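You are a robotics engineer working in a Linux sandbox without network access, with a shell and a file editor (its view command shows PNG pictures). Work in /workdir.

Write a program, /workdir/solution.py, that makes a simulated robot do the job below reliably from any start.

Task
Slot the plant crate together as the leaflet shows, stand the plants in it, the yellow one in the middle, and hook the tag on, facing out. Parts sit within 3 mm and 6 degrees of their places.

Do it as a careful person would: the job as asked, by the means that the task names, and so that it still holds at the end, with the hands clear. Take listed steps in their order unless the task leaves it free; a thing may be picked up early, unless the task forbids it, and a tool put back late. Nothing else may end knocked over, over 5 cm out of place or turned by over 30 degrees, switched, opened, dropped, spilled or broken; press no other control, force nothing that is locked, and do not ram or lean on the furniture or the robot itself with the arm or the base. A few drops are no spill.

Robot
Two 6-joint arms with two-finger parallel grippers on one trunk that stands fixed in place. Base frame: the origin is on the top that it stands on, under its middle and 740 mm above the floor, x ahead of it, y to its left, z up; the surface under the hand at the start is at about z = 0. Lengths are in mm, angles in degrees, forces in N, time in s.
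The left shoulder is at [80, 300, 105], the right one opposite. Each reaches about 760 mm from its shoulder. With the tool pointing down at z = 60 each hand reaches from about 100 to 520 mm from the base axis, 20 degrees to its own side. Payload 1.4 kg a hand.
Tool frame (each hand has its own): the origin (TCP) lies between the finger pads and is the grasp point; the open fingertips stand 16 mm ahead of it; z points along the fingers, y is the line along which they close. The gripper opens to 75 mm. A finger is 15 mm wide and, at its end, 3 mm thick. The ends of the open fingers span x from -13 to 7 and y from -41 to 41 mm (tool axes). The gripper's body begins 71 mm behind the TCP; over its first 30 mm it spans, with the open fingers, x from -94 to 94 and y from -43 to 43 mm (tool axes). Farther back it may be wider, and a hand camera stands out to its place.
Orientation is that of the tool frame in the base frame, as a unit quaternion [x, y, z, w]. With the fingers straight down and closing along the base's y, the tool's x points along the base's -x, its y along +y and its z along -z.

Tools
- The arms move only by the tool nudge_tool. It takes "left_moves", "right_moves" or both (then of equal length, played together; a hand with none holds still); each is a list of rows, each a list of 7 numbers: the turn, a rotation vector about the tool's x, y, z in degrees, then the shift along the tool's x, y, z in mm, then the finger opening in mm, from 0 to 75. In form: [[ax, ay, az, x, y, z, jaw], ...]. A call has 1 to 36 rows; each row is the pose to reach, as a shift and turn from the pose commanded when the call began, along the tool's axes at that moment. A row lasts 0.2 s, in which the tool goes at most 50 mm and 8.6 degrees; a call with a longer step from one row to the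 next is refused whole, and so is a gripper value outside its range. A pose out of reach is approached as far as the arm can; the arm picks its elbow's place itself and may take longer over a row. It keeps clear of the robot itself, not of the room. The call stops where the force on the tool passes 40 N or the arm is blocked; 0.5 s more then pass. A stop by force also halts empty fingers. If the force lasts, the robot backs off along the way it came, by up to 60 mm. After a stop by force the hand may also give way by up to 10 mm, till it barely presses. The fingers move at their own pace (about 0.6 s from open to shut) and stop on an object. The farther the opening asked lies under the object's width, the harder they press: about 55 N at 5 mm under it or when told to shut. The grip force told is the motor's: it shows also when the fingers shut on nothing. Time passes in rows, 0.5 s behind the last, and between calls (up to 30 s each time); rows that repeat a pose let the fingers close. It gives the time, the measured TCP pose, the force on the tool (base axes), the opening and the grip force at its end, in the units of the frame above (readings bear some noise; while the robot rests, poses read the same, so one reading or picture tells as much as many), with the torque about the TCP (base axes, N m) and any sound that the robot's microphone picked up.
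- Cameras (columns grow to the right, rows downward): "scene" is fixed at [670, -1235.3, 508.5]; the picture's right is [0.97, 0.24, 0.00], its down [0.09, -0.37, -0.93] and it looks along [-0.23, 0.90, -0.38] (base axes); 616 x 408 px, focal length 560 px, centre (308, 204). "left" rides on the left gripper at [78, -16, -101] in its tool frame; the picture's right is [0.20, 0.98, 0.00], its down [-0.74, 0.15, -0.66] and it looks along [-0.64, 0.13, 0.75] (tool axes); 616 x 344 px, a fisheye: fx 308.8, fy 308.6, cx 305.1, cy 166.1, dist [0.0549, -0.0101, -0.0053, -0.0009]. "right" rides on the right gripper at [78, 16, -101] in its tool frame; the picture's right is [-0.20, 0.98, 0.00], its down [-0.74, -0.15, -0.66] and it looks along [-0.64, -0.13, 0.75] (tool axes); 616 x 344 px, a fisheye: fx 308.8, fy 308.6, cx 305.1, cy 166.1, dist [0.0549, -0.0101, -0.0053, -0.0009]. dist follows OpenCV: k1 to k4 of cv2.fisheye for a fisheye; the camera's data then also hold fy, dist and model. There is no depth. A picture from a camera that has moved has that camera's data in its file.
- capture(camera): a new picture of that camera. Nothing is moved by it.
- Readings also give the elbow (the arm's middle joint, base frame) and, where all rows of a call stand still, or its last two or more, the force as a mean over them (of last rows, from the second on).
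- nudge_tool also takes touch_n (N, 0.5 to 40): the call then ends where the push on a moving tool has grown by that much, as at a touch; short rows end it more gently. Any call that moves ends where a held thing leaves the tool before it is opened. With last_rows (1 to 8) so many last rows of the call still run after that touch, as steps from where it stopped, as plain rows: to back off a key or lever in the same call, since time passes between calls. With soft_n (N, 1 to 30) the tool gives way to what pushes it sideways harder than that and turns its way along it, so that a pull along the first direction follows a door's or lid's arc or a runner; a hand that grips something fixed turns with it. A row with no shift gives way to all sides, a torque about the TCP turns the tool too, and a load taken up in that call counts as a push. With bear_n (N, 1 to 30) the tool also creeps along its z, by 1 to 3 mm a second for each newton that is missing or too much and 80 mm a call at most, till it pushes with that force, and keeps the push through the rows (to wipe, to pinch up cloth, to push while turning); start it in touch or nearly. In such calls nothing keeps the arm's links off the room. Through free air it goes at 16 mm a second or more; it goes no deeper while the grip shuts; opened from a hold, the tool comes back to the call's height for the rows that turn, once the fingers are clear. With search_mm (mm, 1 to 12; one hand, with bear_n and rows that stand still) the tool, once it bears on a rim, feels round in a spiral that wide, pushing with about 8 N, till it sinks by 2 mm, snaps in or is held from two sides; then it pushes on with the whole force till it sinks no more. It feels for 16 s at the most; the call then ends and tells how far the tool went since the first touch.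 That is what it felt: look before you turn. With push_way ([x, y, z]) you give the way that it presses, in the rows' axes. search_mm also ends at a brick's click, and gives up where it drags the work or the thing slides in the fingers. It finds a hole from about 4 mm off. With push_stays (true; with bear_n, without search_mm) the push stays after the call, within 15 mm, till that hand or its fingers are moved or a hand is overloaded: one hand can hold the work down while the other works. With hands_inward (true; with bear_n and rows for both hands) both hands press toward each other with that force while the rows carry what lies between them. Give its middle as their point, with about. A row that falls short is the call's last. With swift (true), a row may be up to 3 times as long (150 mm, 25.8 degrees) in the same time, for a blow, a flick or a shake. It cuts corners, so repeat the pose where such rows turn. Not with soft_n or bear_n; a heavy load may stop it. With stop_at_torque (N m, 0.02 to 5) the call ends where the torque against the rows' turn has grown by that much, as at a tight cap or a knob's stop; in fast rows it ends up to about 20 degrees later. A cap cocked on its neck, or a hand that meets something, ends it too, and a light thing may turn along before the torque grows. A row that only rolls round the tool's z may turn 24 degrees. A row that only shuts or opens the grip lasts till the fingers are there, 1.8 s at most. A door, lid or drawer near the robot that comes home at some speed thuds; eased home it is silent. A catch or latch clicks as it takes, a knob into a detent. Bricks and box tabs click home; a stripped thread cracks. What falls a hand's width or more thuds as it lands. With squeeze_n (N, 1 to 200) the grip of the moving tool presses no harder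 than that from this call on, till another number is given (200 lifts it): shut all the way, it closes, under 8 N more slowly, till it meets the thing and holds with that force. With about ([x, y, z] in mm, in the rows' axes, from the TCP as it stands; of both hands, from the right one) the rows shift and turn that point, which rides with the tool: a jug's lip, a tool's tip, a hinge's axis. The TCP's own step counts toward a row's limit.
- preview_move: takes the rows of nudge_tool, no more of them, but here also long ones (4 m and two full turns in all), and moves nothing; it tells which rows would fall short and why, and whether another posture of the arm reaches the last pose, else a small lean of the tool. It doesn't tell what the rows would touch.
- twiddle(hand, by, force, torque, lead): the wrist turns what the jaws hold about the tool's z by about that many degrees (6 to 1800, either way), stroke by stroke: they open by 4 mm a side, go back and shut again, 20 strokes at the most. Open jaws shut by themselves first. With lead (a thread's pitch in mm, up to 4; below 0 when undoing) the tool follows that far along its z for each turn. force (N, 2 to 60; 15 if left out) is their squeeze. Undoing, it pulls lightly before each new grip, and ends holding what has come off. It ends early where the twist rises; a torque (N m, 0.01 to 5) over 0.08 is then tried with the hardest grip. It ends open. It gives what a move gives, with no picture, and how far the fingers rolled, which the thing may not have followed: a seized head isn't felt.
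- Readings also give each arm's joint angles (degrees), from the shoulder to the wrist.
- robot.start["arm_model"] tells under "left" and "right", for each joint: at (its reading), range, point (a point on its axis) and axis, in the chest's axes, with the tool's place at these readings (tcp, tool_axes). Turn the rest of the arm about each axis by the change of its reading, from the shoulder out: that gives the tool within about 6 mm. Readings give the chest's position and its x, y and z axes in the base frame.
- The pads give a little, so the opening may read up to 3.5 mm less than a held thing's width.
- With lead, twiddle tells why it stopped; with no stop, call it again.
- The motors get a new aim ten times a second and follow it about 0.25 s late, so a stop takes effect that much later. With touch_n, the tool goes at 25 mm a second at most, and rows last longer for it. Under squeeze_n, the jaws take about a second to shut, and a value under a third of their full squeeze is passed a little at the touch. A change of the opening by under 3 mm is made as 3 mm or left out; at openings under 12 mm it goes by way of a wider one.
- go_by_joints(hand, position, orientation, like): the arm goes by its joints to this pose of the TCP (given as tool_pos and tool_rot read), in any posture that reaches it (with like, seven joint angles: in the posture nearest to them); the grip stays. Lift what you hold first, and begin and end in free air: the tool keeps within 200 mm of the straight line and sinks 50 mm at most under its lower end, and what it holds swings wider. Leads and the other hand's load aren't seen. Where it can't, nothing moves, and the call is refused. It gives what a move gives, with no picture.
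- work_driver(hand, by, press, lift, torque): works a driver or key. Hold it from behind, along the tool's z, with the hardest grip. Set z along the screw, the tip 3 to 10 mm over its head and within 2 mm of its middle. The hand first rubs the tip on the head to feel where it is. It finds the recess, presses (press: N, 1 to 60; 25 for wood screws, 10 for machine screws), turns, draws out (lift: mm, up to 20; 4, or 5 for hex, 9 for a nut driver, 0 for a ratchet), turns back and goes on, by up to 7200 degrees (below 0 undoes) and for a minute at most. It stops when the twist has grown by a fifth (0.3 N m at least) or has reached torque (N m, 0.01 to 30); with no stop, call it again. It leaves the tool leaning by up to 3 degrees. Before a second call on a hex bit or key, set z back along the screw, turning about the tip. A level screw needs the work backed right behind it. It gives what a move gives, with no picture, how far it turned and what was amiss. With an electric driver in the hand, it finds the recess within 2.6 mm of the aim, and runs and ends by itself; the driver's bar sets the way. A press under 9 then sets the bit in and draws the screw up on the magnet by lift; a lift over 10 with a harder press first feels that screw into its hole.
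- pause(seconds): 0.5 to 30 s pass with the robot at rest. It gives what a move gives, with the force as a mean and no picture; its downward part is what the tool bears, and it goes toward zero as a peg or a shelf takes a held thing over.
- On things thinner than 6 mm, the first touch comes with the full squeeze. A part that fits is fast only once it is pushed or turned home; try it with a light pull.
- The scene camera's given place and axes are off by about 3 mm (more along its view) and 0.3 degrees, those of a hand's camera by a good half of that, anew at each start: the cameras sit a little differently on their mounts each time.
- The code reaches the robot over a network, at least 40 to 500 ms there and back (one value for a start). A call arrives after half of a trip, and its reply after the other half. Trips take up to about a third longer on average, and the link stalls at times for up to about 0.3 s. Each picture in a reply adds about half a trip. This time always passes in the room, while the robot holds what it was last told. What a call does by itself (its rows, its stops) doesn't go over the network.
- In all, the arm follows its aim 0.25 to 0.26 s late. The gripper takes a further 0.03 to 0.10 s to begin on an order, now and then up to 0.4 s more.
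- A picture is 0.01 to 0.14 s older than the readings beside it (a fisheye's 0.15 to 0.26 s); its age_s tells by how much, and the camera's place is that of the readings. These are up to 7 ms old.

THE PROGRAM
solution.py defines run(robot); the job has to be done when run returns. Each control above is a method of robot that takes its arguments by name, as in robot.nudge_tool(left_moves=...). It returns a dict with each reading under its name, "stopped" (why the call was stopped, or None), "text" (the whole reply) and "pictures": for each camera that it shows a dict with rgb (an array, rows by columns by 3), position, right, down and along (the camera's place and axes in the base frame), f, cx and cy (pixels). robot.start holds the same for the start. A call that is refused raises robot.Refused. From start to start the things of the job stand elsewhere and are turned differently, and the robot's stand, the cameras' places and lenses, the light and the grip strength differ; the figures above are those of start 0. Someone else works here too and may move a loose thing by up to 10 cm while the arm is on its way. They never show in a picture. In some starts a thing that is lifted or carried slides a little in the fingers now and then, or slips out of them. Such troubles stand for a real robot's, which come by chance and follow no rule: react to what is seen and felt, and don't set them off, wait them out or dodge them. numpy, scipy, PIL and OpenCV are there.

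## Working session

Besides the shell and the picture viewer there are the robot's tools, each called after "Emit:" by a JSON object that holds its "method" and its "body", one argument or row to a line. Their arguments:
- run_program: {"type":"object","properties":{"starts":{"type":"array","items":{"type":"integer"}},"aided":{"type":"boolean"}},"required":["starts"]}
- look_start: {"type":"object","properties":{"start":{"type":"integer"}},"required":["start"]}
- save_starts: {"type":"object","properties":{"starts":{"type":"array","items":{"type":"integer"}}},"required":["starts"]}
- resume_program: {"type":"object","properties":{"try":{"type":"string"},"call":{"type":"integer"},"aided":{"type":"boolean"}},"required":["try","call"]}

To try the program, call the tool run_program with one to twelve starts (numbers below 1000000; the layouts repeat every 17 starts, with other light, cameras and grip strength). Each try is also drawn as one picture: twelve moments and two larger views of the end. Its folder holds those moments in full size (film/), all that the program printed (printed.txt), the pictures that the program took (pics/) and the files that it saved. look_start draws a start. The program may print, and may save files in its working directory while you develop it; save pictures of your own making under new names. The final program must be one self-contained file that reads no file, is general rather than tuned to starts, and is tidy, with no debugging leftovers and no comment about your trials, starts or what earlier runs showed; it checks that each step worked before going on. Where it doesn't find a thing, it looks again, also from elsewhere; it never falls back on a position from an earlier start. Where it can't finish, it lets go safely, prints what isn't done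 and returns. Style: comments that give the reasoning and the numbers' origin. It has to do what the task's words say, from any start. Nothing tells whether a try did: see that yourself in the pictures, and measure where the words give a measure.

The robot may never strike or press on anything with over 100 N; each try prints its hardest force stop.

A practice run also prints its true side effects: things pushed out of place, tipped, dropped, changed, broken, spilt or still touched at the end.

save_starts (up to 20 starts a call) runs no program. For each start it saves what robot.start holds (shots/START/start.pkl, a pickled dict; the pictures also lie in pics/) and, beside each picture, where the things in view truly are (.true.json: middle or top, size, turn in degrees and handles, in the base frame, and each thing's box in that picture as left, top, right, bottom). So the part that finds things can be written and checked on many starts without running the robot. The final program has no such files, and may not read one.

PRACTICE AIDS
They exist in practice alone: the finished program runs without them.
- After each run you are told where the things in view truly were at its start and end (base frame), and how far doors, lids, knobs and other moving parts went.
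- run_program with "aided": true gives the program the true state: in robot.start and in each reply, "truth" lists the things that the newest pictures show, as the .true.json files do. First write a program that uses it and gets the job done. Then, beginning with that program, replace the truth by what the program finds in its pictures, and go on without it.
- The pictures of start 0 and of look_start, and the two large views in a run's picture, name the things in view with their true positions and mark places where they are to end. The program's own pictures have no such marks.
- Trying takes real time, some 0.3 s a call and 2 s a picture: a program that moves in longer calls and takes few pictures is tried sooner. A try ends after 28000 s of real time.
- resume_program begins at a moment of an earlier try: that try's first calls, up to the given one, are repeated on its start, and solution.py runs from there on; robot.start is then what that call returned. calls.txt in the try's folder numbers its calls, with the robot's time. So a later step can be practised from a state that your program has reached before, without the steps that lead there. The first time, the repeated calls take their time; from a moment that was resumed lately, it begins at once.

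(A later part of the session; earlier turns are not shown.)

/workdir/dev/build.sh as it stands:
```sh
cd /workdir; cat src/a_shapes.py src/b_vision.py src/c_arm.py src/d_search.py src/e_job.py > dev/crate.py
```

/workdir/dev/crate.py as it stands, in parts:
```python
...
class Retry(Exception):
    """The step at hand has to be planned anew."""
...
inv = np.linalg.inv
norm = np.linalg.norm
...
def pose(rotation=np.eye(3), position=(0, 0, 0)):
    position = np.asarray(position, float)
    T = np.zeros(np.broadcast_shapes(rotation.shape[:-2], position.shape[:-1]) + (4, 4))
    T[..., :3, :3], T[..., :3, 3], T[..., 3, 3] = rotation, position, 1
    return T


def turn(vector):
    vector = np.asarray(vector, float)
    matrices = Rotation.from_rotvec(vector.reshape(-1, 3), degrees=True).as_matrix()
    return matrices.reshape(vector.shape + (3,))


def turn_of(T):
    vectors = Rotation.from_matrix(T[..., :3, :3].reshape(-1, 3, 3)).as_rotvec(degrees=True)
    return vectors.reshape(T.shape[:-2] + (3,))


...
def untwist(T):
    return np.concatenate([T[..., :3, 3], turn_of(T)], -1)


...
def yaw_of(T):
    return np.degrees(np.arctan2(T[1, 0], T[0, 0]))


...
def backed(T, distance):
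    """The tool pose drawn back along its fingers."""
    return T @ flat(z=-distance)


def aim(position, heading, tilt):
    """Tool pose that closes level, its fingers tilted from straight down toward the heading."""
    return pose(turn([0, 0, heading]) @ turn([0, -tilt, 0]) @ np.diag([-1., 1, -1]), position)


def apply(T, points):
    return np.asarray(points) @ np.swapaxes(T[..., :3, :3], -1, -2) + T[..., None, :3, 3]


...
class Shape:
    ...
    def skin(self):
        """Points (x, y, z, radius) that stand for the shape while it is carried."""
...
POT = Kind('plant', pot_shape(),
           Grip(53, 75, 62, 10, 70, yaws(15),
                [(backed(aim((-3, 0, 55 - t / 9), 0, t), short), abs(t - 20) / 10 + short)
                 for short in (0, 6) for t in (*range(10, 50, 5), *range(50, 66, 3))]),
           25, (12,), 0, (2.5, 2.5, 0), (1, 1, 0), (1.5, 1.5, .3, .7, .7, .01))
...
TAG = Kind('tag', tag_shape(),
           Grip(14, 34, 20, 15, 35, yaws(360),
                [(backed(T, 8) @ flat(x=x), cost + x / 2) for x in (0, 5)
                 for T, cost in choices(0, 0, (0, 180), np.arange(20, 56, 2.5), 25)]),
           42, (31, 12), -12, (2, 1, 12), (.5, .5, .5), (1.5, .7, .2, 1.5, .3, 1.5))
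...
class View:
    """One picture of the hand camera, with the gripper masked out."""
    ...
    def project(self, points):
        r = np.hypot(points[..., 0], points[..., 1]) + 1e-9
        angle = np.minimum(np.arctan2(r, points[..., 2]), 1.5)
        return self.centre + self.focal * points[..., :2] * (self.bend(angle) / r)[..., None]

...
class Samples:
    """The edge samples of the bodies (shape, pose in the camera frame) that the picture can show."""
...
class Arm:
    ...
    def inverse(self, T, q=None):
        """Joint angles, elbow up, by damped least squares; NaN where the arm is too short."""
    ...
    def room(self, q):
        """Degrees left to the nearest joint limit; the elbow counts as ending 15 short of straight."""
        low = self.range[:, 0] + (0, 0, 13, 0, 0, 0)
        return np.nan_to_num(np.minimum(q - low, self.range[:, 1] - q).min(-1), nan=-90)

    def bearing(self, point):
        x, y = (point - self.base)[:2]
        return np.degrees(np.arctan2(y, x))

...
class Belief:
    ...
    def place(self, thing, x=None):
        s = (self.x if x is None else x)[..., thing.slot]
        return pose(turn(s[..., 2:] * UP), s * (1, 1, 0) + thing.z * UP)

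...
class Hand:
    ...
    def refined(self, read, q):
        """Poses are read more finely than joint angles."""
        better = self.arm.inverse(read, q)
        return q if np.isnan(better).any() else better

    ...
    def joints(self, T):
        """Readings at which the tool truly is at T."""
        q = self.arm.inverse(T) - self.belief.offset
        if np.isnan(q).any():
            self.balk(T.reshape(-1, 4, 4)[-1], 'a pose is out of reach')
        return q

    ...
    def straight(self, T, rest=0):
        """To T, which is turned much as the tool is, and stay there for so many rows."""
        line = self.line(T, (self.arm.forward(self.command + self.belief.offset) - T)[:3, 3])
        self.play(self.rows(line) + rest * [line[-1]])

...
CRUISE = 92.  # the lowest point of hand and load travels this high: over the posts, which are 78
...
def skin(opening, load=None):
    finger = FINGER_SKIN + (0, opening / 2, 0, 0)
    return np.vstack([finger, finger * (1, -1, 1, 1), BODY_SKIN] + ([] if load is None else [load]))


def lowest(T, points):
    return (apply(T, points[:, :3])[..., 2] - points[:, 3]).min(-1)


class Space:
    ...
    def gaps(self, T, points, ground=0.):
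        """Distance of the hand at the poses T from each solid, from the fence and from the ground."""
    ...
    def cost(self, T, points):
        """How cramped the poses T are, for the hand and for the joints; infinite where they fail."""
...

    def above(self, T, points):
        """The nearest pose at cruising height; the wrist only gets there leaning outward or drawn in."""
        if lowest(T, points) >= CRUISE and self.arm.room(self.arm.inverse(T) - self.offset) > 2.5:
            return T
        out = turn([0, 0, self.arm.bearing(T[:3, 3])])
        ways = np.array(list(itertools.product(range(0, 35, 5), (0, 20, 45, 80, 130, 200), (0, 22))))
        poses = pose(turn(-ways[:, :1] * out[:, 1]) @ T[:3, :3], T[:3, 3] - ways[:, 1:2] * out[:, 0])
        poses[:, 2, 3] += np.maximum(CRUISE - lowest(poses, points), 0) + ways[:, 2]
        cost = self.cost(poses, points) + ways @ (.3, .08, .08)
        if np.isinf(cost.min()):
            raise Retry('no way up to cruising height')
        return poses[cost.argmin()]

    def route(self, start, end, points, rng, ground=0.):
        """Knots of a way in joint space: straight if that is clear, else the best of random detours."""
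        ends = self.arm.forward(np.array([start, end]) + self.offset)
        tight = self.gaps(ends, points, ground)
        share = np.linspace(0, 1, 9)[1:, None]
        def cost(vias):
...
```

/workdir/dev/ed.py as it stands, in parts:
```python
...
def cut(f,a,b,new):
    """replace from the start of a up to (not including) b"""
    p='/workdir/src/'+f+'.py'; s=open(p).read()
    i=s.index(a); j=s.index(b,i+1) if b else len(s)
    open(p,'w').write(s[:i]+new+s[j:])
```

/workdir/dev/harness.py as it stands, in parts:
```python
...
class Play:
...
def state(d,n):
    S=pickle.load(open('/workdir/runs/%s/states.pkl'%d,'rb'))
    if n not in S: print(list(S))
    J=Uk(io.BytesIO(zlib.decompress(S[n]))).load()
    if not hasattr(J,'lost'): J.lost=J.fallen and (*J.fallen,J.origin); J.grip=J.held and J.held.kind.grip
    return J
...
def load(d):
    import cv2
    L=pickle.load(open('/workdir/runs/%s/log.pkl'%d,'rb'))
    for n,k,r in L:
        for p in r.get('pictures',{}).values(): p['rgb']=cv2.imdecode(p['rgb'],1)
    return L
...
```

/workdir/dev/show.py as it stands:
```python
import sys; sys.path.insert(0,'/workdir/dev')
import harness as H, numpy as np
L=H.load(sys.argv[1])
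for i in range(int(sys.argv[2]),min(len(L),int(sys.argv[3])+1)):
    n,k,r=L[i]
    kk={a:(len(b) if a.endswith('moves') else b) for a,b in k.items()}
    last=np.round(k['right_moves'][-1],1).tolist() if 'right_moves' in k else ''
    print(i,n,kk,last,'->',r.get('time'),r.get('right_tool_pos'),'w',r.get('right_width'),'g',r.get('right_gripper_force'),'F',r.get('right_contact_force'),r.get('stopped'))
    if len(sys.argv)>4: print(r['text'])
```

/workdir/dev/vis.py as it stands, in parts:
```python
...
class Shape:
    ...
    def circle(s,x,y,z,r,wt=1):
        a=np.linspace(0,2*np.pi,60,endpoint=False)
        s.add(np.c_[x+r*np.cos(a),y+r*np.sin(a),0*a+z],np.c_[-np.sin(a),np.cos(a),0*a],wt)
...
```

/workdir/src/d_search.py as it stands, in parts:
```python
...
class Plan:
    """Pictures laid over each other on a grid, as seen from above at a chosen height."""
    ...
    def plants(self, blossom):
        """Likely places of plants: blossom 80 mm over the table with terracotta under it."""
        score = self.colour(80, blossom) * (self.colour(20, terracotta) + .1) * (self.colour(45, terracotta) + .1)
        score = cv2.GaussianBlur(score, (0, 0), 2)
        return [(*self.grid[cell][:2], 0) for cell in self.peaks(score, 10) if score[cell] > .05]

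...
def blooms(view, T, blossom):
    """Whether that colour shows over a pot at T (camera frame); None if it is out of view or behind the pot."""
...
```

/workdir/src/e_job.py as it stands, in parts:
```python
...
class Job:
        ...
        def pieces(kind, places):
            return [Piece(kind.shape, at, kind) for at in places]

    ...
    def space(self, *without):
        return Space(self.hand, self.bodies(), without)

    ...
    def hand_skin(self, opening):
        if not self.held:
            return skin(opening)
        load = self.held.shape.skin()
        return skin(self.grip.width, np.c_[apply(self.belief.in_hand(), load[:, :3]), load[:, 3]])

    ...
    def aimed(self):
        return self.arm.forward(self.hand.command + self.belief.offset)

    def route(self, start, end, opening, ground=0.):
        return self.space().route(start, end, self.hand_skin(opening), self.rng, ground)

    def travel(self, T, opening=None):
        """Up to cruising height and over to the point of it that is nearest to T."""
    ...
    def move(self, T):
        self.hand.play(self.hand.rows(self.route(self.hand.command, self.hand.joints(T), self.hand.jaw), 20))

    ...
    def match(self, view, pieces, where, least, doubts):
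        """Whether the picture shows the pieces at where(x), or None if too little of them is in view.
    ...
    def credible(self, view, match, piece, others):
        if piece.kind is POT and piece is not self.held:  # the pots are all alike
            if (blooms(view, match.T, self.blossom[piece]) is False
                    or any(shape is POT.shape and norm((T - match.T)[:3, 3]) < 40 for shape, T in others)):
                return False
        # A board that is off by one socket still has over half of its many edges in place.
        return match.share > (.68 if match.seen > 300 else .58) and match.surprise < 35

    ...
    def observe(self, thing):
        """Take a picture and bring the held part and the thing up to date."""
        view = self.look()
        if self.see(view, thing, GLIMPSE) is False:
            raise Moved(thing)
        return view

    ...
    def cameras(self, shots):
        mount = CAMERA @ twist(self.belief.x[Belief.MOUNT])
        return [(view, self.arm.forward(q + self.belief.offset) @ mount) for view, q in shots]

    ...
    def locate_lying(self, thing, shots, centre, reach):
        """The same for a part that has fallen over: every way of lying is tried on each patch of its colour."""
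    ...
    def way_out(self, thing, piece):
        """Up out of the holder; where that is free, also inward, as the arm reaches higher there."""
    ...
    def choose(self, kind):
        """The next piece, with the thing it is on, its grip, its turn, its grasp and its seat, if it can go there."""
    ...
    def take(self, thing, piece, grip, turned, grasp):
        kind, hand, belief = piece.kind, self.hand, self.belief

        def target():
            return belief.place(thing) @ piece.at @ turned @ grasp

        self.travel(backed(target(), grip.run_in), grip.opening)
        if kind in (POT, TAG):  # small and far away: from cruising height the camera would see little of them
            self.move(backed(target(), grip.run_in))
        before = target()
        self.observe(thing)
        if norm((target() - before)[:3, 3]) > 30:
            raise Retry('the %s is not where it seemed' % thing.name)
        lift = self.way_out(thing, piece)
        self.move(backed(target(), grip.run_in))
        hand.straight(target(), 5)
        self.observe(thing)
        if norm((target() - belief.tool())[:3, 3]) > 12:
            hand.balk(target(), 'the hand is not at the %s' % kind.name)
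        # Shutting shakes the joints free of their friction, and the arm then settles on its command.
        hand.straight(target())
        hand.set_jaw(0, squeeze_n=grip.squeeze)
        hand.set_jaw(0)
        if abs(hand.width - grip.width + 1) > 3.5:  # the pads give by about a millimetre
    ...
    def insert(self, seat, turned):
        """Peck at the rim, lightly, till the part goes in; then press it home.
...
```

```bash
cd /workdir; cat > /tmp/t1.py <<'E'
import sys; sys.path.insert(0,'dev')
import harness as H, crate as C, numpy as np
d='039_start53'
L=H.load(d); H.R=H.Play(L); J=H.state(d,'end')
T=J.aimed(); print(T, J.hand.jaw, J.hand.command, J.arm.room(J.hand.command)); print(J.arm.range)
sp=J.space(); pts=J.hand_skin(75)
print('lowest',C.lowest(T,pts), 'gaps',sp.gaps(T,pts))
import itertools
def test(T):
    out = C.turn([0, 0, J.arm.bearing(T[:3, 3])])
    ways = np.array(list(itertools.product(range(0, 35, 5), (0, 20, 45, 80, 130, 200), (0, 22))))
    poses = C.pose(C.turn(-ways[:, :1] * out[:, 1]) @ T[:3, :3], T[:3, 3] - ways[:, 1:2] * out[:, 0])
    poses[:, 2, 3] += np.maximum(C.CRUISE - C.lowest(poses, pts), 0) + ways[:, 2]
    q=J.arm.inverse(poses)
    print(np.c_[ways,J.arm.room(q-sp.offset),sp.gaps(poses,pts).min(-1),sp.gaps(poses,pts).argmin(-1),sp.cost(poses,pts)][:30])
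test(T)
print(J.arm.inverse(T), J.hand.command+J.belief.offset)
for t in J.things: print(t.name,J.belief.x[t.slot],len(t.pieces))
E
python3 /tmp/t1.py; python3 dev/show.py 039_start53 362 370
```

```text
[[  -0.2   -0.9    0.4  346.6]
 [  -0.4    0.5    0.8 -389.7]
 [  -0.9    0.    -0.5   93.5]
 [   0.     0.     0.     1. ]] 62 [ -40.4   15.   106.1   80.2   32.  -112.5] 5.493177018788629
[[-148.  173.]
 [ -88.  118.]
 [   2.  175.]
 [ -88.   88.]
 [   2.  178.]
 [-118.  118.]]
lowest 50.09734576674184 gaps [167.8 189.1 428.  445.5 462.3 478.2 496.6 519.2 545.5  60.3 102.8  58.5 102.5  58.8  94.2  10.6  75.1  75.5  28.5  27.8  34.  183.7 193.4 283.3 292.5 322.5 333.4 338.9 343.2 232.9 239.1 172.6 227.6 241.5 207.6  50.1]
[[  0.    0.    0.   -1.5  40.5  19.    inf]
 [  0.    0.   22.   -6.4  56.2  19.    inf]
 [  0.   20.    0.   -2.8  39.7  18.    inf]
 [  0.   20.   22.   -7.7  55.9  18.    inf]
 [  0.   45.    0.   -4.9  42.5  20.    inf]
 [  0.   45.   22.   -9.9  57.7  20.    inf]
 [  0.   80.    0.   -8.8  46.7  11.    inf]
 [  0.   80.   22.  -13.9  65.1  18.    inf]
 [  0.  130.    0.  -17.2  40.9   0.    inf]
 [  0.  130.   22.  -21.   48.8   0.    inf]
 [  0.  200.    0.  -34.3 -11.2   0.    inf]
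 [  0.  200.   22.  -34.3  -4.8   1.    inf]
 [  5.    0.    0.    0.8  42.   18.    inf]
 [  5.    0.   22.   -4.1  57.8  18.    inf]
 [  5.   20.    0.   -1.   40.1  18.    inf]
 [  5.   20.   22.   -6.   56.4  18.    inf]
 [  5.   45.    0.   -4.6  45.1  18.    inf]
 [  5.   45.   22.   -8.8  60.   18.    inf]
 [  5.   80.    0.  -11.4  47.2  11.    inf]
 [  5.   80.   22.  -13.7  68.7  11.    inf]
 [  5.  130.    0.  -22.9  39.2   0.    inf]
 [  5.  130.   22.  -22.9  46.3   0.    inf]
 [  5.  200.    0.  -41.3 -11.9   0.    inf]
 [  5.  200.   22.  -41.3  -6.9   1.    inf]
 [ 10.    0.    0.   -0.1  42.7  18.    inf]
 [ 10.    0.   22.   -1.9  58.5  18.    inf]
 [ 10.   20.    0.   -3.6  40.4  18.    inf]
 [ 10.   20.   22.   -4.3  56.9  18.    inf]
 [ 10.   45.    0.   -8.5  44.9  18.    inf]
 [ 10.   45.   22.   -8.5  60.1  18.    inf]]
[ -40.7   15.3  106.    79.9   32.5 -114.1] [ -40.7   15.3  106.    79.9   32.5 -114.1]
crate floor [ 377.4 -333.1  -28.8] 12
timber board [234.6 -58.  -51.3] 1
plant board [ 665.2 -492.5  -32.3] 2
pink plant [ 609.4 -468.3   -0. ] 0
yellow plant [ 722.6 -516.2    0. ] 0
other pink plant [ 705.6 -410.3    0. ] 0
loose part [-0. -0. -0.] 0
loose part [-0. -0. -0.] 0
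loose part [-0. -0. -0.] 0
loose part [-0. -0. -0.] 0
362 capture {'camera': 'right'}  -> None None w None g None F None None
363 nudge_tool {'right_moves': 2} [0.1, 0.2, -0.1, -1.3, -1.1, -1.2, 0.0] -> 760.1 [370.2, -334.9, 58.9] w 50.7 g 11.0 F [-0.4, -0.4, 0.1] None
364 nudge_tool {'right_moves': 3, 'squeeze_n': 200} [-0.0, -0.0, -0.0, -0.0, -0.0, 0.0, 62.0] -> 761.8 [370.4, -335.1, 58.9] w 61.8 g 0.1 F [-0.3, 1.3, 0.8] None
365 nudge_tool {'right_moves': 10} [0.3, -0.1, -0.0, -1.6, -0.7, -69.9, 62.0] -> 764.7 [344.3, -386.8, 95.3] w 61.8 g 0.0 F [0.1, 1.7, 0.0] None
366 capture {'camera': 'right'}  -> None None w None g None F None None
367 nudge_tool {'right_moves': 2} [-0.2, -0.1, 0.1, -1.2, -0.5, 1.7, 62.0] -> 767.1 [345.0, -386.3, 95.5] w 61.8 g 0.0 F [-0.6, 0.6, -0.2] None
368 nudge_tool {'right_moves': 2} [-0.2, 0.1, 0.1, -0.4, 0.4, 0.7, 62.0] -> 768.4 [345.3, -386.3, 95.3] w 61.8 g 0.1 F [-0.2, -1.0, 0.1] None
369 nudge_tool {'right_moves': 2} [0.0, 0.0, 0.0, 0.1, -0.3, 0.2, 62.0] -> 769.8 [345.3, -386.3, 95.3] w 61.8 g 0.1 F [-0.7, -0.9, 0.5] None
370 nudge_tool {'right_moves': 2} [0.0, 0.0, -0.0, 0.0, 0.0, 0.0, 62.0] -> 771.1 [345.3, -386.3, 95.3] w 61.8 g 0.1 F [-1.1, -0.6, -0.5] None
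```

```bash
cd /workdir; cat > /tmp/e1.py <<'E'
import sys; sys.path.insert(0,'dev'); from ed import *
cut('c_arm','    def above(self, T, points):','    def route(self, start','''    def above(self, T, points):
        """The nearest pose at cruising height; the wrist may only get there leaning outward, drawn in or unwound."""
        if lowest(T, points) >= CRUISE and self.arm.room(self.arm.inverse(T) - self.offset) > 2.5:
            return T
        bearing = self.arm.bearing(T[:3, 3])
        out, unwind = turn([0, 0, bearing]), turn_of(aim((0, 0, 0), bearing, 20) @ inv(T))
        ways = np.array(list(itertools.product(range(0, 35, 5), (0, 20, 45, 80, 130, 200), (0, 22))))
        for share in 0, .15, .3, .6, 1:
            poses = pose(turn(-ways[:, :1] * out[:, 1]) @ turn(share * unwind) @ T[:3, :3],
                         T[:3, 3] - ways[:, 1:2] * out[:, 0])
            poses[:, 2, 3] += np.maximum(CRUISE - lowest(poses, points), 0) + ways[:, 2]
            cost = self.cost(poses, points) + ways @ (.3, .08, .08)
            if np.isfinite(cost.min()):
                return poses[cost.argmin()]
        raise Retry('no way up to cruising height')

''')
E
python3 /tmp/e1.py; cat dev/ed.py; sh dev/build.sh; cat > /tmp/t1.py <<'E'
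import sys; sys.path.insert(0,'dev')
import harness as H, crate as C, numpy as np
d='039_start53'
L=H.load(d); H.R=H.Play(L); J=H.state(d,'end')
T=J.aimed(); sp=J.space(); pts=J.hand_skin(75)
A=sp.above(T,pts); print(C.untwist(C.inv(T)@A), A[:3,3], J.hand.joints(A))
print(J.route(J.hand.command,J.hand.joints(A),62))
E
python3 /tmp/t1.py; sed -n '/^\[34[0-9]\]/,/^\[38[0-9]\]/p' runs/039_start49/detail.txt | cut -c1-200 | head -70
```

```text
def sub(f,a,b,n=1):
    p='/workdir/src/'+f+'.py'; s=open(p).read()
    assert s.count(a)>=1,(f,a[:60]); assert n!=1 or s.count(a)==1,('many',f,a[:60])
    open(p,'w').write(s.replace(a,b))
def cut(f,a,b,new):
    """replace from the start of a up to (not including) b"""
    p='/workdir/src/'+f+'.py'; s=open(p).read()
    i=s.index(a); j=s.index(b,i+1) if b else len(s)
    open(p,'w').write(s[:i]+new+s[j:])
[-49.2   0.5 -28.5  20.4  -2.2 -11.2] [ 346.6 -389.7  150.4] [-43.3 -10.8 122.8  54.4  24.6 -94.3]
[array([-43.3, -10.8, 122.8,  54.4,  24.6, -94.3])]
[340]     blooms pink 0.92 True
[340]   see pink plant n113 0.94 d0 [ 368.7 -439.9    0. ] off [0.4 0.2 0.3 1.6 0.6 0.9] 
[343]     blooms pink 0.94 True
[343]   see pink plant n122 0.95 d1 [ 368.8 -439.6    0. ] off [0.3 0.4 0.2 1.6 0.6 0.9] 
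[348]   held n106 0.87 d2 [-0.8 -0.2  0.8  0.2 -0.1 -0. ] mount [ 0.3 -0.7 -0.9] w 51.1 
[348]  miss [-0.4 -0.6  0.4 -0.1 -0.1  0. ] w 51.1
[349] SAY Trying again: a part has slipped
[350] SAY Trying again: the pink plant is not where it was
[350] FIND pink plant
[352]     blooms pink 0.00 False
[352]     blooms pink 0.00 False
[352]   see pink plant n96 0.07 d0 [ 358.8 -435.5    0. ] off [0.3 0.4 0.2 1.6 0.6 0.9] FAIL False
[356] locate pink plant False [ 358.8 -435.5    0. ] 0.0 off [0.3 0.4 0.2 1.6 0.6 0.9]
[356] locate_lying True [ 315.3 -470.2    0. ] 25.8736943792521 [   0.     0.     0.   109.4   28.2 -108.6]
[358]     blooms pink 0.00 False
[358]     blooms pink 0.00 False
[358]   see pink plant n116 0.86 d0 [ 315.3 -470.2    0. ] off [0.3 0.4 0.2 1.6 0.6 0.9] FAIL False
[358] SAY Trying again: the pink plant is not where it was
[358] FIND pink plant
[360]     blooms pink 0.00 False
[360]     blooms pink 0.00 False
[360]   see pink plant n116 0.84 d0 [ 315.3 -470.2    0. ] off [0.3 0.4 0.2 1.6 0.6 0.9] FAIL False
[364] locate pink plant False [ 315.3 -470.2    0. ] 25.8736943792521 off [0.3 0.4 0.2 1.6 0.6 0.9]
[364] locate_lying True [ 315.8 -472.6    0. ] 26.30394934450996 [   0.     0.     0.   109.2   29.8 -110.6]
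[366]     blooms pink 0.00 False
[366]     blooms pink 0.00 False
[366]   see pink plant n116 0.84 d0 [ 315.8 -472.6    0. ] off [0.3 0.4 0.2 1.6 0.6 0.9] FAIL False
[366] SAY Trying again: the pink plant is not where it was
[366] FIND pink plant
[368]     blooms pink 0.00 False
[368]     blooms pink 0.00 False
[368]   see pink plant n116 0.88 d0 [ 315.8 -472.6    0. ] off [0.3 0.4 0.2 1.6 0.6 0.9] FAIL False
[374] locate pink plant False [ 315.8 -472.6    0. ] 26.30394934450996 off [0.3 0.4 0.2 1.6 0.6 0.9]
[374] locate_lying True [ 315.5 -472.6    0. ] 26.31076931728188 [   0.     0.     0.   109.    30.3 -110.9]
[376]     blooms pink 0.00 False
[376]     blooms pink 0.00 False
[376]   see pink plant n116 0.87 d0 [ 315.5 -472.6    0. ] off [0.3 0.4 0.2 1.6 0.6 0.9] FAIL False
[376] SAY Trying again: the pink plant is not where it was
[376] FIND pink plant
[378]     blooms pink 0.00 False
[378]     blooms pink 0.00 False
[378]   see pink plant n116 0.88 d0 [ 315.5 -472.6    0. ] off [0.3 0.4 0.2 1.6 0.6 0.9] FAIL False
[382] locate pink plant False [ 315.5 -472.6    0. ] 26.31076931728188 off [0.3 0.4 0.2 1.6 0.6 0.9]
```

```bash
cd /workdir; cat > /tmp/t2.py <<'E'
import sys; sys.path.insert(0,'dev')
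import harness as H, crate as C, numpy as np, cv2, itertools
d='039_start49'
L=H.load(d); H.R=H.Play(L); J=H.state(d,'end')
t=J.plants[0]; p=t.pieces[0]; print([ (t.name,len(t.pieces)) for t in J.plants], J.blossom[p])
ims=[]
for c in 358,354:
    v=C.View(L[c][2]['pictures']['right'],75)
    q=J.hand.refined(v.read_pose@C.inv(C.CAMERA),np.array(L[c-1][2]['right_joint angles'])[C.JOINTS])
    cam=J.cameras([(v,q)])[0][1]
    T=C.inv(cam)@J.belief.place(t)@p.at
    pts=np.array(list(itertools.product(range(-15,16,5),range(-15,16,5),(75,85))))
    px=v.project(C.apply(T,pts)); c0=v.project(C.apply(T,[(0,0,40)]))[0].astype(int)
    im=v.rgb[:,:,::-1].copy(); im=cv2.resize(im,None,fx=4,fy=4,interpolation=cv2.INTER_CUBIC)
    for x,y in px*4: cv2.circle(im,(int(x),int(y)),1,(255,255,0),-1)
    S=C.Samples(v,[(p.shape,T)],[])
    for x,y in S.pixels*4: cv2.circle(im,(int(x),int(y)),1,(0,255,0),-1)
    ims.append(im[max(0,c0[1]*4-250):,max(0,c0[0]*4-300):][:500,:600])
    print(C.inv(T)[:3,3])
cv2.imwrite('v/a.png',np.hstack(ims))
E
python3 /tmp/t2.py
```

```text
[('pink plant', 1), ('yellow plant', 1), ('other pink plant', 0)] <function pink at 0x7fde8e21d080>
[-208.2 -106.2   35.7]
[-208.1 -116.3   56.5]
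```

View /workdir/v/a.png

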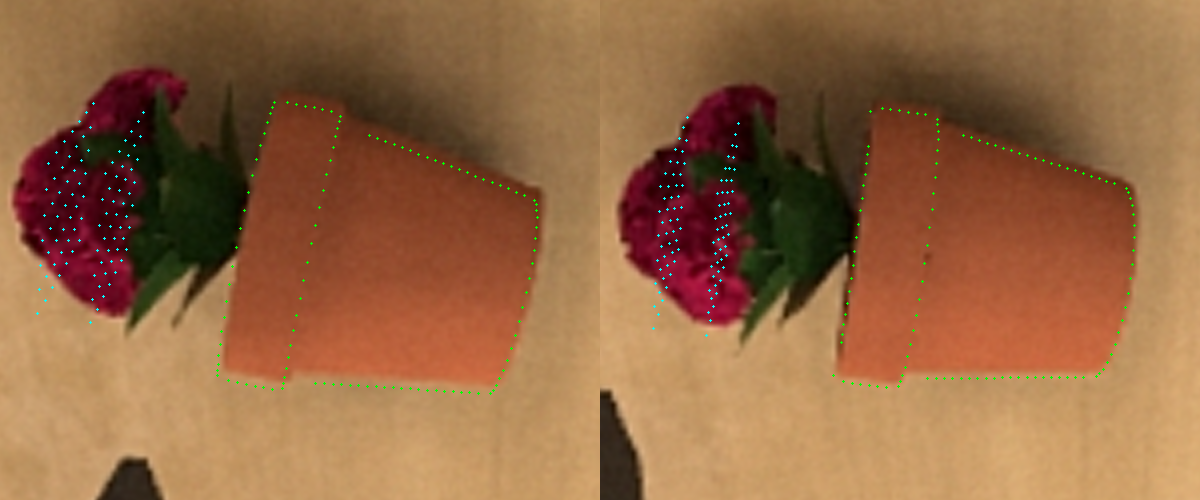

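```bash
cd /workdir; cat > /tmp/e1.py <<'E'
import sys; sys.path.insert(0,'dev'); from ed import *
sub('e_job','blooms(view, match.T, self.blossom[piece]) is False','blooms(view, match.T @ piece.at, self.blossom[piece]) is False')
E
python3 /tmp/e1.py; sh dev/build.sh; sed -n '/^\[33[0-9]\]/,$p' runs/039_start54/detail.txt | cut -c1-200 | head -60; python3 dev/show.py 039_start54 336 348 | cut -c1-200; python3 dev/ov.py 039_start54 a.png 1 3 raw 339 342 345 347 349 351 353 357 361
```

```text
[330]   held n0 0.00 d0 [-0.7 -0.2  2.8  0.2  1.1 -0.1] mount [ 1.1  0.2 -3. ] w 51.0 FAIL
[330]   see crate floor n171 0.96 d0 [ 461.  -297.4  -34.6] off [-0.2 -0.1 -0.1 -2.3  1.3  0.8] 
[330]  ERR [-0.55, 0.55, 0.29, 4.47] F [0.4, 0.4, 0.5]
[332]   held n0 0.00 d0 [-0.7 -0.2  2.8  0.2  1.1 -0.1] mount [ 1.1  0.2 -3. ] w 51.0 FAIL
[332]   see crate floor n171 0.96 d0 [ 460.9 -297.4  -34.7] off [-0.2 -0.1 -0.2 -2.3  1.3  0.8] 
[332]  ERR [1.19, -0.65, 0.33, 0.9] F [-4.0, 1.5, 0.7]
[332] HOME
[336]   see crate floor n202 0.95 d1 [ 460.5 -297.5  -34.7] off [-0.2 -0.1 -0.1 -2.3  1.1  0.7] 
[336]     blooms pink 0.84 True
[336]   refit plant n11 0.00 d0 [66.1  0.1  8.   0.1  0.1 60. ] 
[339]     blooms yellow 0.88 True
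[339]   see yellow plant n118 0.93 d0 [ 710.1 -542.9    0. ] off [-0.2 -0.1 -0.  -2.2  1.1  0.4] 
[339]   see plant board n173 0.96 d0 [ 656.8 -510.6  -41.2] off [-0.2 -0.1  0.1 -2.3  1.2  0.6] 
[339] TAKE plant yellow plant [0. 0.] heading -15 tilt 59 t 627.6 cpu 124
[342]     blooms yellow 0.00 False
[342]     blooms yellow 0.00 False
[342]   see yellow plant n113 0.35 d12 [ 710.4 -542.9    0. ] off [-0.2 -0.1  0.1 -2.3  1.2  0.6] FAIL False
[342] SAY Trying again: the yellow plant is not where it was
[344] FIND yellow plant
[347]     blooms yellow 0.00 False
[347]     blooms yellow 0.00 False
[347]   see yellow plant n130 0.17 d19 [ 710.4 -542.9    0. ] off [-0.2 -0.1  0.1 -2.3  1.2  0.6] FAIL False
[351] locate yellow plant False [ 710.4 -542.9    0. ] 8.0 off [-0.2 -0.1  0.1 -2.3  1.2  0.6]
[351] locate_lying False [ 710.4 -542.9    0. ] 8.0 [0. 0. 0. 0. 0. 0.]
[358] locate yellow plant False [ 710.4 -542.9    0. ] 8.0 off [-0.2 -0.1  0.1 -2.3  1.2  0.6]
[358] locate_lying False [ 710.4 -542.9    0. ] 8.0 [0. 0. 0. 0. 0. 0.]
[369] locate yellow plant False [ 710.4 -542.9    0. ] 8.0 off [-0.2 -0.1  0.1 -2.3  1.2  0.6]
[369] locate_lying False [ 710.4 -542.9    0. ] 8.0 [0. 0. 0. 0. 0. 0.]
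[388] locate yellow plant False [ 710.4 -542.9    0. ] 8.0 off [-0.2 -0.1  0.1 -2.3  1.2  0.6]
[388] locate_lying False [ 710.4 -542.9    0. ] 8.0 [0. 0. 0. 0. 0. 0.]
[388] SAY Stopped: the yellow plant cannot be found.  Not done: plant, tag.
[389] end t 802.1 cpu 244
336 capture {'camera': 'right'}  -> None None w None g None F None None
337 nudge_tool {'right_moves': 2} [0.0, -0.0, -0.0, -15.1, 0.4, -11.1, 62.0] -> 625.2 [448.3, -355.4, 114.6] w 61.8 g 0.0 F [-0.1, 0.7, -0.7] None
338 nudge_tool {'right_moves': 8} [32.3, 18.9, 33.5, -41.5, -157.3, 15.2, 75.0] -> 627.6 [552.9, -478.0, 140.0] w 74.8 g 0.0 F [-5.2, 2.2, -2.0] None
339 capture {'camera': 'right'}  -> None None w None g None F None None
340 nudge_tool {'right_moves': 5} [-3.8, -24.1, -4.0, -73.8, -8.6, 61.2, 75.0] -> 631.0 [641.4, -516.6, 131.4] w 74.8 g 0.1 F [2.2, 0.1, 1.9] None
341 nudge_tool {'right_moves': 3} [0.0, -0.0, -0.0, 31.5, -0.3, 20.6, 75.0] -> 632.4 [640.8, -517.2, 93.5] w 74.8 g 0.1 F [-0.4, -0.1, 1.3] None
342 capture {'camera': 'right'}  -> None None w None g None F None None
343 nudge_tool {'right_moves': 2} [0.0, -0.4, 0.2, -4.9, 0.6, -2.8, 75.0] -> 635.0 [640.7, -516.9, 93.5] w 74.8 g 0.1 F [0.2, 2.0, -1.1] None
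344 nudge_tool {'right_moves': 7} [-0.0, -0.0, 0.0, 1.7, 1.1, -44.9, 75.0] -> 637.1 [605.3, -506.5, 115.1] w 74.8 g 0.1 F [3.0, -1.3, 0.6] None
345 nudge_tool {'right_moves': 2} [0.0, -0.0, -0.0, -8.3, 0.1, -5.4, 75.0] -> 638.4 [603.9, -506.2, 122.0] w 74.8 g 0.1 F [-0.7, 0.7, -0.5] None
346 nudge_tool {'right_moves': 5} [3.9, 24.4, 3.9, 20.1, 15.9, -52.4, 75.0] -> 640.2 [553.7, -480.6, 139.4] w 74.8 g 0.1 F [-3.2, 1.6, -1.4] None
347 capture {'camera': 'right'}  -> None None w None g None F None None
348 nudge_tool {'right_moves': 3} [3.1, 4.9, 5.5, 13.4, -56.8, -6.9, 75.0] -> 643.1 [522.1, -527.7, 139.2] w 74.8 g 0.0 F [-2.3, 0.9, -0.5] None
```

View /workdir/v/a.png

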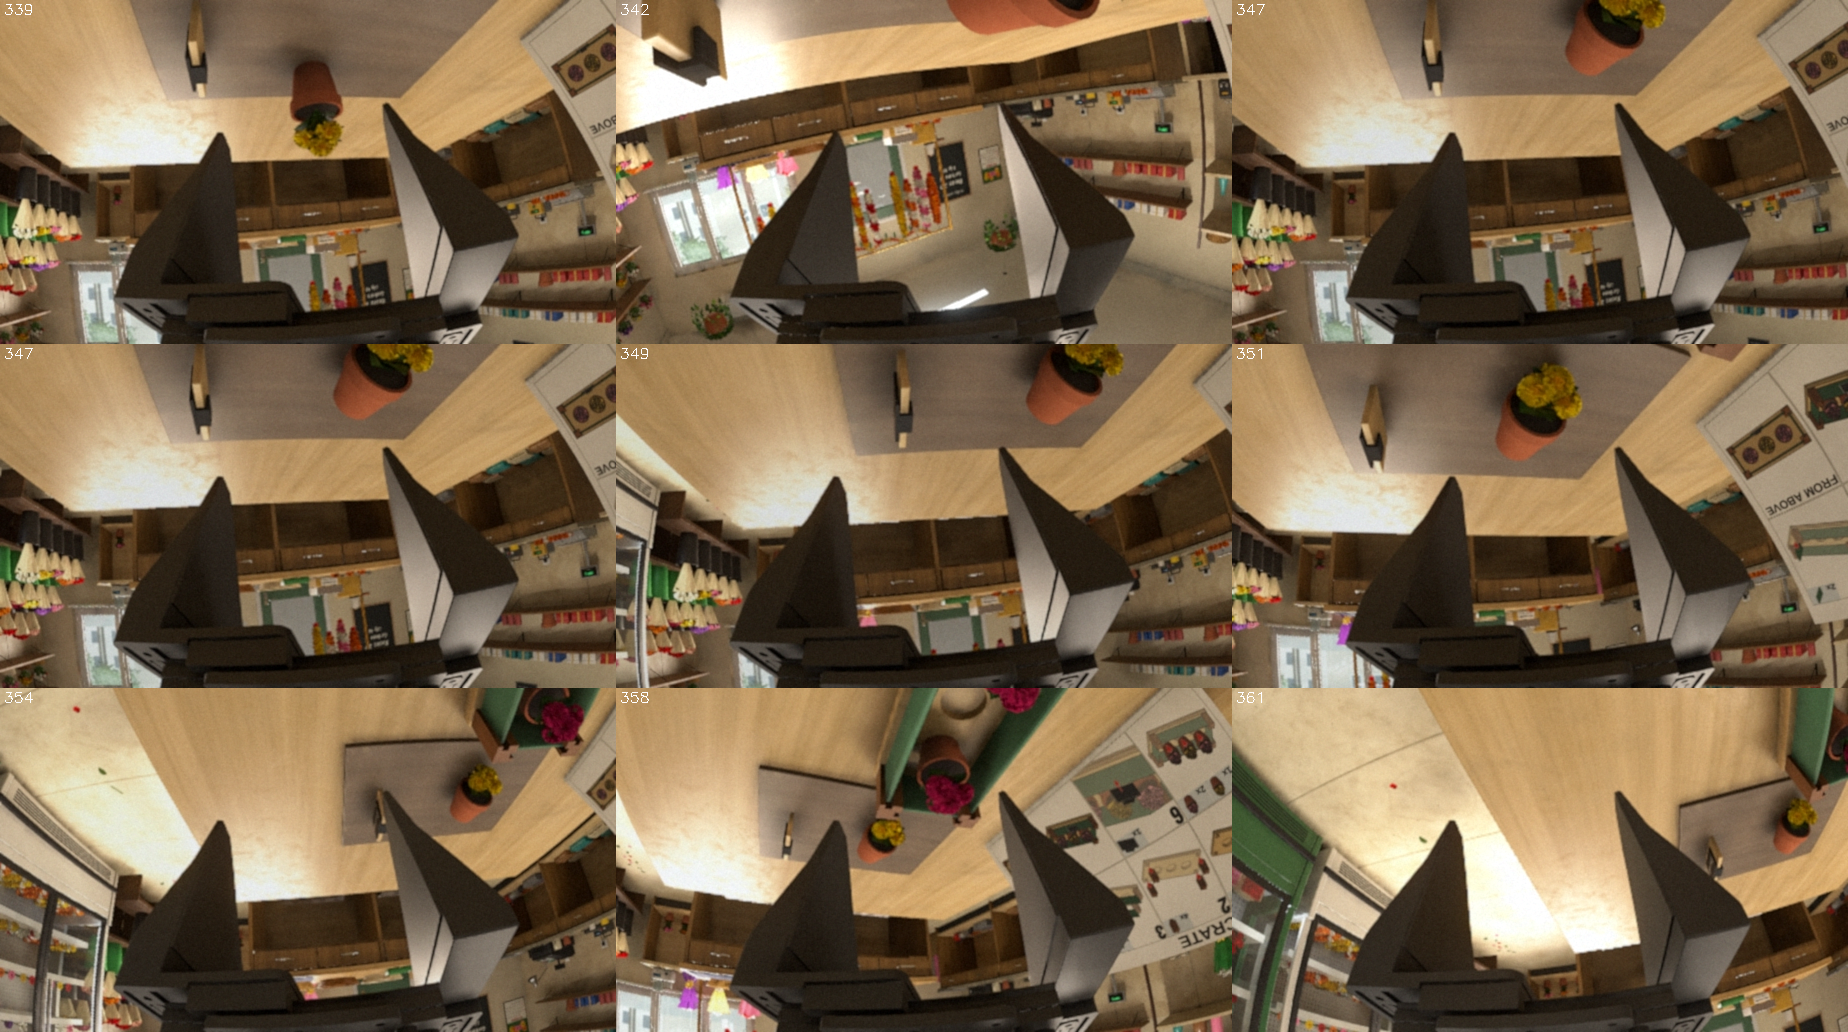

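```bash
cd /workdir; for d in runs/0[12]*_start* runs/039*; do [ -f $d/detail.txt ] && awk -v d=$d '/TAKE|INSERT|STAGE/{last=$0} /not where it (was|seemed)/{ if(!n++) print d, "|", substr(last,1,60), "|", $0}' $d/detail.txt; done | cut -c1-190
```

```text
runs/013_start15 | [292] TAKE plant other pink plant [0. 0.] heading -15 tilt 5 | [297] SAY Trying again: the other pink plant is not where it was
runs/014_start5 | [322] STAGE | [331] SAY Trying again: the pink plant is not where it was
runs/017_start10 | [290] TAKE plant pink plant [0. 0.] heading 15 tilt 40 t 472 | [303] SAY Trying again: the pink plant is not where it was
runs/024_start10 | [281] TAKE plant pink plant [0. 0.] heading 15 tilt 40 t 462 | [294] SAY Trying again: the pink plant is not where it was
runs/025_start33 | [0] TAKE post timber board [ -78. -110.] heading 180 tilt 15 | [2] SAY Trying again: the timber board is not where it was
runs/029_start46 | [0] TAKE post timber board [ -26. -110.] heading 180 tilt 15 | [14] SAY Trying again: the loose part is not where it was
runs/039_start49 | [337] TAKE plant pink plant [0. 0.] heading -10 tilt 20 t 59 | [350] SAY Trying again: the pink plant is not where it was
runs/039_start54 | [339] TAKE plant yellow plant [0. 0.] heading -15 tilt 59 t  | [342] SAY Trying again: the yellow plant is not where it was
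```

```bash
cd /workdir; cat > /tmp/t3.py <<'E'
import sys,pickle,glob,os; sys.path.insert(0,'dev')
import harness as H, crate as C, numpy as np, cv2, itertools
for d in ['039_start48','039_start50','039_start54','039_start55']:
    L=H.load(d); H.R=H.Play(L)
    S=pickle.load(open('runs/%s/states.pkl'%d,'rb'))
    pic=[r for n,k,r in L if n=='capture'][0]['pictures']['right']
    for n in S:
        if n=='end': continue
        J=H.state(d,n)
        if J.held: continue
        kind=next(s.kind for s in J.seats if not s.piece)
        if kind not in (C.POT,C.TAG): continue
        thing,piece,grip,turned,grasp,seat=J.choose(kind)
        P=J.belief.place(thing)@piece.at; T=C.backed(P@turned@grasp,grip.run_in)
        A=J.space().above(T,C.skin(grip.opening))
        v=C.View(pic,grip.opening); out=[]
        for X in A,T:
            Tc=C.inv(X@C.CAMERA)@P
            out.append((round(X[2,3]),int(C.Samples(v,[(piece.shape,Tc)],[]).weight.sum()),C.blooms(v,Tc,C.pink) is not None))
        print(d,n,kind.name,'tilt %.0f'%np.degrees(np.arccos(-T[2,2])),out,flush=True)
E
python3 /tmp/t3.py
```

```text
039_start48 279 plant tilt 30 [(120, 112, True), (120, 112, True)]
039_start48 309 plant tilt 53 [(118, 98, True), (103, 117, True)]
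039_start48 340 plant tilt 56 [(126, 80, True), (99, 110, True)]
039_start48 371 tag tilt 37 [(108, 93, True), (79, 111, False)]
039_start50 291 plant tilt 30 [(120, 112, True), (120, 112, True)]
039_start50 321 plant tilt 45 [(107, 120, True), (107, 120, True)]
039_start50 352 plant tilt 59 [(133, 52, True), (96, 110, True)]
039_start50 385 tag tilt 40 [(108, 92, True), (78, 111, False)]
039_start54 276 plant tilt 30 [(120, 112, True), (120, 112, True)]
039_start54 306 plant tilt 53 [(118, 98, True), (103, 117, True)]
039_start54 339 plant tilt 59 [(133, 52, True), (96, 110, True)]
039_start55 312 plant tilt 25 [(124, 116, True), (124, 116, True)]
039_start55 342 plant tilt 45 [(107, 120, True), (107, 120, True)]
039_start55 372 plant tilt 59 [(133, 52, True), (96, 110, True)]
039_start55 403 tag tilt 38 [(108, 93, True), (79, 111, False)]
```

```bash
cd /workdir; sed -n '/^\[29[0-9]\]/p;/^\[30[0-9]\]/p' runs/013_start15/detail.txt | cut -c1-160 | head -24; python3 dev/show.py 013_start15 290 298 | cut -c1-200; grep -l "FIND" runs/*/detail.txt | tr '\n' ' '
```

```text
[290]   see crate floor n444 0.91 d2 [ 409.7 -333.7  -46.8] off [0.4 0.2 0.3 1.9 1.1 1.1] 
[290]   refit plant n36 0.76 d0 [66.2 -0.5  7.9 -0.1  0.  59.9] 
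[292]     blooms pink 0.85 True
[292]   see other pink plant n86 0.78 d2 [ 736.8 -414.6   -0. ] off [0.4 0.2 0.4 2.1 1.1 1.1] 
[292]   see plant board n245 0.87 d1 [ 673.  -479.7  -53.4] off [0.4 0.2 0.3 2.  1.2 1. ] 
[292]   see yellow plant n92 0.90 d1 [ 717.8 -521.6    0.1] off [0.4 0.2 0.3 2.  1.2 1. ] 
[292] TAKE plant other pink plant [0. 0.] heading -15 tilt 53 t 498.4 cpu 100
[295]     blooms pink 0.91 True
[295]   see other pink plant n90 0.86 d1 [ 739.5 -416.5   -0. ] off [0.3 0.3 0.2 1.9 1.2 1.1] 
[297]   see other pink plant n112 0.91 d41 [ 739.5 -416.5   -0. ] off [0.3 0.3 0.2 1.9 1.2 1.1] FAIL False
[297] SAY Trying again: the other pink plant is not where it was
[299] FIND other pink plant
[302]     blooms pink 0.89 True
[302]   see other pink plant n92 0.85 d0 [ 738.5 -417.5   -0.1] off [0.3 0.3 0.2 1.9 1.1 1.1] 
[304]     blooms pink 0.84 True
[304]   see other pink plant n78 0.72 d0 [ 738.8 -417.6   -0.1] off [0.3 0.3 0.1 1.9 1.1 1.1] 
[304]   see plant board n225 0.98 d1 [ 672.8 -480.   -53.4] off [0.3 0.4 0.  1.9 1.2 1.1] 
[304]   see yellow plant n95 0.83 d1 [ 717.6 -522.     0.1] off [ 0.3  0.4 -0.   1.9  1.2  1.1] 
[304] TAKE plant other pink plant [0. 0.] heading -15 tilt 53 t 516.0 cpu 103
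[307]     blooms pink 0.90 True
[307]   see other pink plant n85 0.83 d1 [ 740.  -417.2   -0.2] off [0.3 0.4 0.  1.9 1.2 1.1] 
[309]   see other pink plant n112 0.94 d38 [ 740.  -417.2   -0.2] off [0.3 0.4 0.  1.9 1.2 1.1] FAIL False
[309] SAY Trying again: the other pink plant is not where it was
290 capture {'camera': 'right'}  -> None None w None g None F None None
291 nudge_tool {'right_moves': 10} [11.6, 6.7, 19.9, -144.6, -43.0, 87.5, 75.0] -> 498.4 [592.4, -394.2, 147.1] w 74.9 g 0.0 F [-7.4, 0.0, -4.3] None
292 capture {'camera': 'right'}  -> None None w None g None F None None
293 nudge_tool {'right_moves': 5} [3.8, -22.9, 3.7, -69.9, 5.1, 65.5, 75.0] -> 502.0 [683.1, -403.7, 123.5] w 74.9 g 0.1 F [5.6, -0.9, 1.2] None
294 nudge_tool {'right_moves': 2} [-0.0, -0.0, -0.0, 12.6, -0.0, 8.9, 75.0] -> 503.0 [684.3, -403.6, 110.3] w 74.9 g 0.0 F [2.6, -0.3, 0.6] None
295 capture {'camera': 'right'}  -> None None w None g None F None None
296 nudge_tool {'right_moves': 23} [0.0, -0.5, -0.0, 0.8, -0.1, 69.7, 75.0] -> 508.4 [739.1, -414.3, 73.7] w 74.9 g 0.0 F [-9.7, 2.0, -1.8] None
297 capture {'camera': 'right'}  -> None None w None g None F None None
298 nudge_tool {'right_moves': 2} [-0.1, -0.0, -0.0, -0.7, 1.1, -1.7, 75.0] -> 510.0 [738.8, -414.7, 69.5] w 74.9 g 0.1 F [9.5, -1.8, -0.7] None
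runs/011_start0/detail.txt runs/011_start1/detail.txt runs/011_start2/detail.txt runs/011_start7/detail.txt runs/013_start15/detail.txt runs/014_start5/detail.txt runs/017_start10/detail.txt runs/024_start10/detail.txt runs/025_start33/detail.txt runs/029_start46/detail.txt runs/031_start46/detail.txt runs/032_start46/detail.txt runs/034_start46/detail.txt runs/035_start10/detail.txt runs/036_start10/detail.txt runs/038_start46/detail.txt runs/039_start49/detail.txt runs/039_start54/detail.txt 
```

```bash
cd /workdir; cat > /tmp/e1.py <<'E'
import sys; sys.path.insert(0,'dev'); from ed import *
cut('e_job','        self.travel(backed(target(), grip.run_in), grip.opening)','        hand.straight(target(), 5)','''        self.travel(backed(target(), grip.run_in), grip.opening)
        # A plant or the tag is far away and at the picture's edge from up here: look again from lower down.
        for _ in range(2 if kind in (POT, TAG) else 1):
            before = target()
            self.observe(thing)
            if norm((target() - before)[:3, 3]) > 30:
                raise Retry('the %s is not where it seemed' % thing.name)
            self.move(backed(target(), grip.run_in))
        lift = self.way_out(thing, piece)
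''')
E
python3 /tmp/e1.py; sh dev/build.sh; cat > /tmp/t4.py <<'E'
import sys; sys.path.insert(0,'dev')
import harness as H, crate as C, numpy as np, cv2, itertools
d='039_start54'
L=H.load(d); H.R=H.Play(L); J=H.state(d,'end')
t=J.plants[1]; p=t.pieces[0]
def shot(c):
    v=C.View(L[c][2]['pictures']['right'],75)
    return v,J.hand.refined(v.read_pose@C.inv(C.CAMERA),np.array(L[c-1][2]['right_joint angles'])[C.JOINTS])
caps=[i for i in range(346,389) if L[i][0]=='capture']
print(caps)
_t=C.track
def track(view,pieces,e,s,o,r):
    m=_t(view,pieces,e,s,o,r); log.append(m); return m
C.track=track
_p=C.Plan.patches
def patches(s,*a):
    r=_p(s,*a); print('patches',[(x[:2,3].round(),round(C.yaw_of(x))) for x in r]); return r
C.Plan.patches=patches
for n in 3,6:
    log=[]
    print(J.locate_lying(t,[shot(c) for c in caps[:n]],np.array([710,-543,0.]),200))
    print([(int(m.seen),round(m.share,2)) for m in log])
E
python3 /tmp/t4.py
```

```text
[347, 349, 351, 354, 356, 358, 361, 363, 365, 367, 369, 372, 374, 376, 378, 380, 382, 384, 386, 388]
patches [(array([ 698., -487.]), 0), (array([ 678., -487.]), 0), (array([ 718., -487.]), 84), (array([ 706., -467.]), 90)]
True
[(69, np.float64(0.47)), (77, np.float64(0.43)), (118, np.float64(0.33)), (83, np.float64(0.52)), (81, np.float64(0.52)), (90, np.float64(0.64)), (96, np.float64(0.2)), (102, np.float64(0.36)), (120, np.float64(0.16)), (71, np.float64(0.41)), (63, np.float64(0.54)), (85, np.float64(0.28)), (92, np.float64(0.73)), (75, np.float64(0.54)), (87, np.float64(0.55)), (81, np.float64(0.52)), (49, np.float64(0.26)), (55, np.float64(0.43)), (106, np.float64(0.3)), (116, np.float64(0.24)), (103, np.float64(0.46)), (113, np.float64(0.81)), (107, np.float64(0.64)), (89, np.float64(0.24)), (93, np.float64(0.35)), (112, np.float64(0.52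)), (84, np.float64(0.34)), (75, np.float64(0.5)), (88, np.float64(0.67)), (112, np.float64(0.85)), (42, np.float64(0.38)), (111, np.float64(0.61)), (85, np.float64(0.41)), (104, np.float64(0.49))]
patches [(array([ 698., -487.]), 0), (array([ 678., -487.]), 0), (array([ 718., -487.]), 96), (array([ 706., -467.]), 90)]
False
[(78, np.float64(0.35)), (51, np.float64(0.45)), (113, np.float64(0.16)), (87, np.float64(0.61)), (93, np.float64(0.65)), (89, np.float64(0.63)), (96, np.float64(0.2)), (94, np.float64(0.33)), (81, np.float64(0.36)), (86, np.float64(0.46)), (77, np.float64(0.38)), (76, np.float64(0.31)), (95, np.float64(0.73)), (92, np.float64(0.73)), (84, np.float64(0.56)), (46, np.float64(0.51)), (91, np.float64(0.39)), (88, np.float64(0.37)), (136, np.float64(0.43)), (109, np.float64(0.46)), (115, np.float64(0.51)), (119, np.float64(0.54)), (107, np.float64(0.61)), (101, np.float64(0.39)), (112, np.float64(0.15)), (100, np.float64(0.46)), (115, np.float64(0.39)), (112, np.float64(0.47)), (68, np.float64(0.38)), (113, np.float64(0.55)), (122, np.float64(0.46)), (109, np.float64(0.47)), (96, np.float64(0.39)), (113, np.float64(0.32)), (81, np.float64(0.56)), (79, np.float64(0.6)), (82, np.float64(0.26)), (96, np.float64(0.28)), (85, np.float64(0.22)), (68, np.float64(0.3)), (73, np.float64(0.5)), (54, np.float64(0.41)), (58, np.float64(0.44)), (76, np.float64(0.26)), (103, np.float64(0.13)), (108, np.float64(0.23)), (89, np.float64(0.51)), (92, np.float64(0.55)), (68, np.float64(0.45)), (58, np.float64(0.41)), (47, np.float64(0.44)), (108, np.float64(0.44)), (87, np.float64(0.46)), (83, np.float64(0.55)), (74, np.float64(0.41)), (99, np.float64(0.22)), (120, np.float64(0.23)), (89, np.float64(0.22)), (76, np.float64(0.41)), (60, np.float64(0.42)), (73, np.float64(0.29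)), (39, np.float64(0.45)), (102, np.float64(0.13)), (66, np.float64(0.51)), (47, np.float64(0.38)), (46, np.float64(0.33)), (100, np.float64(0.49)), (73, np.float64(0.28))]
```

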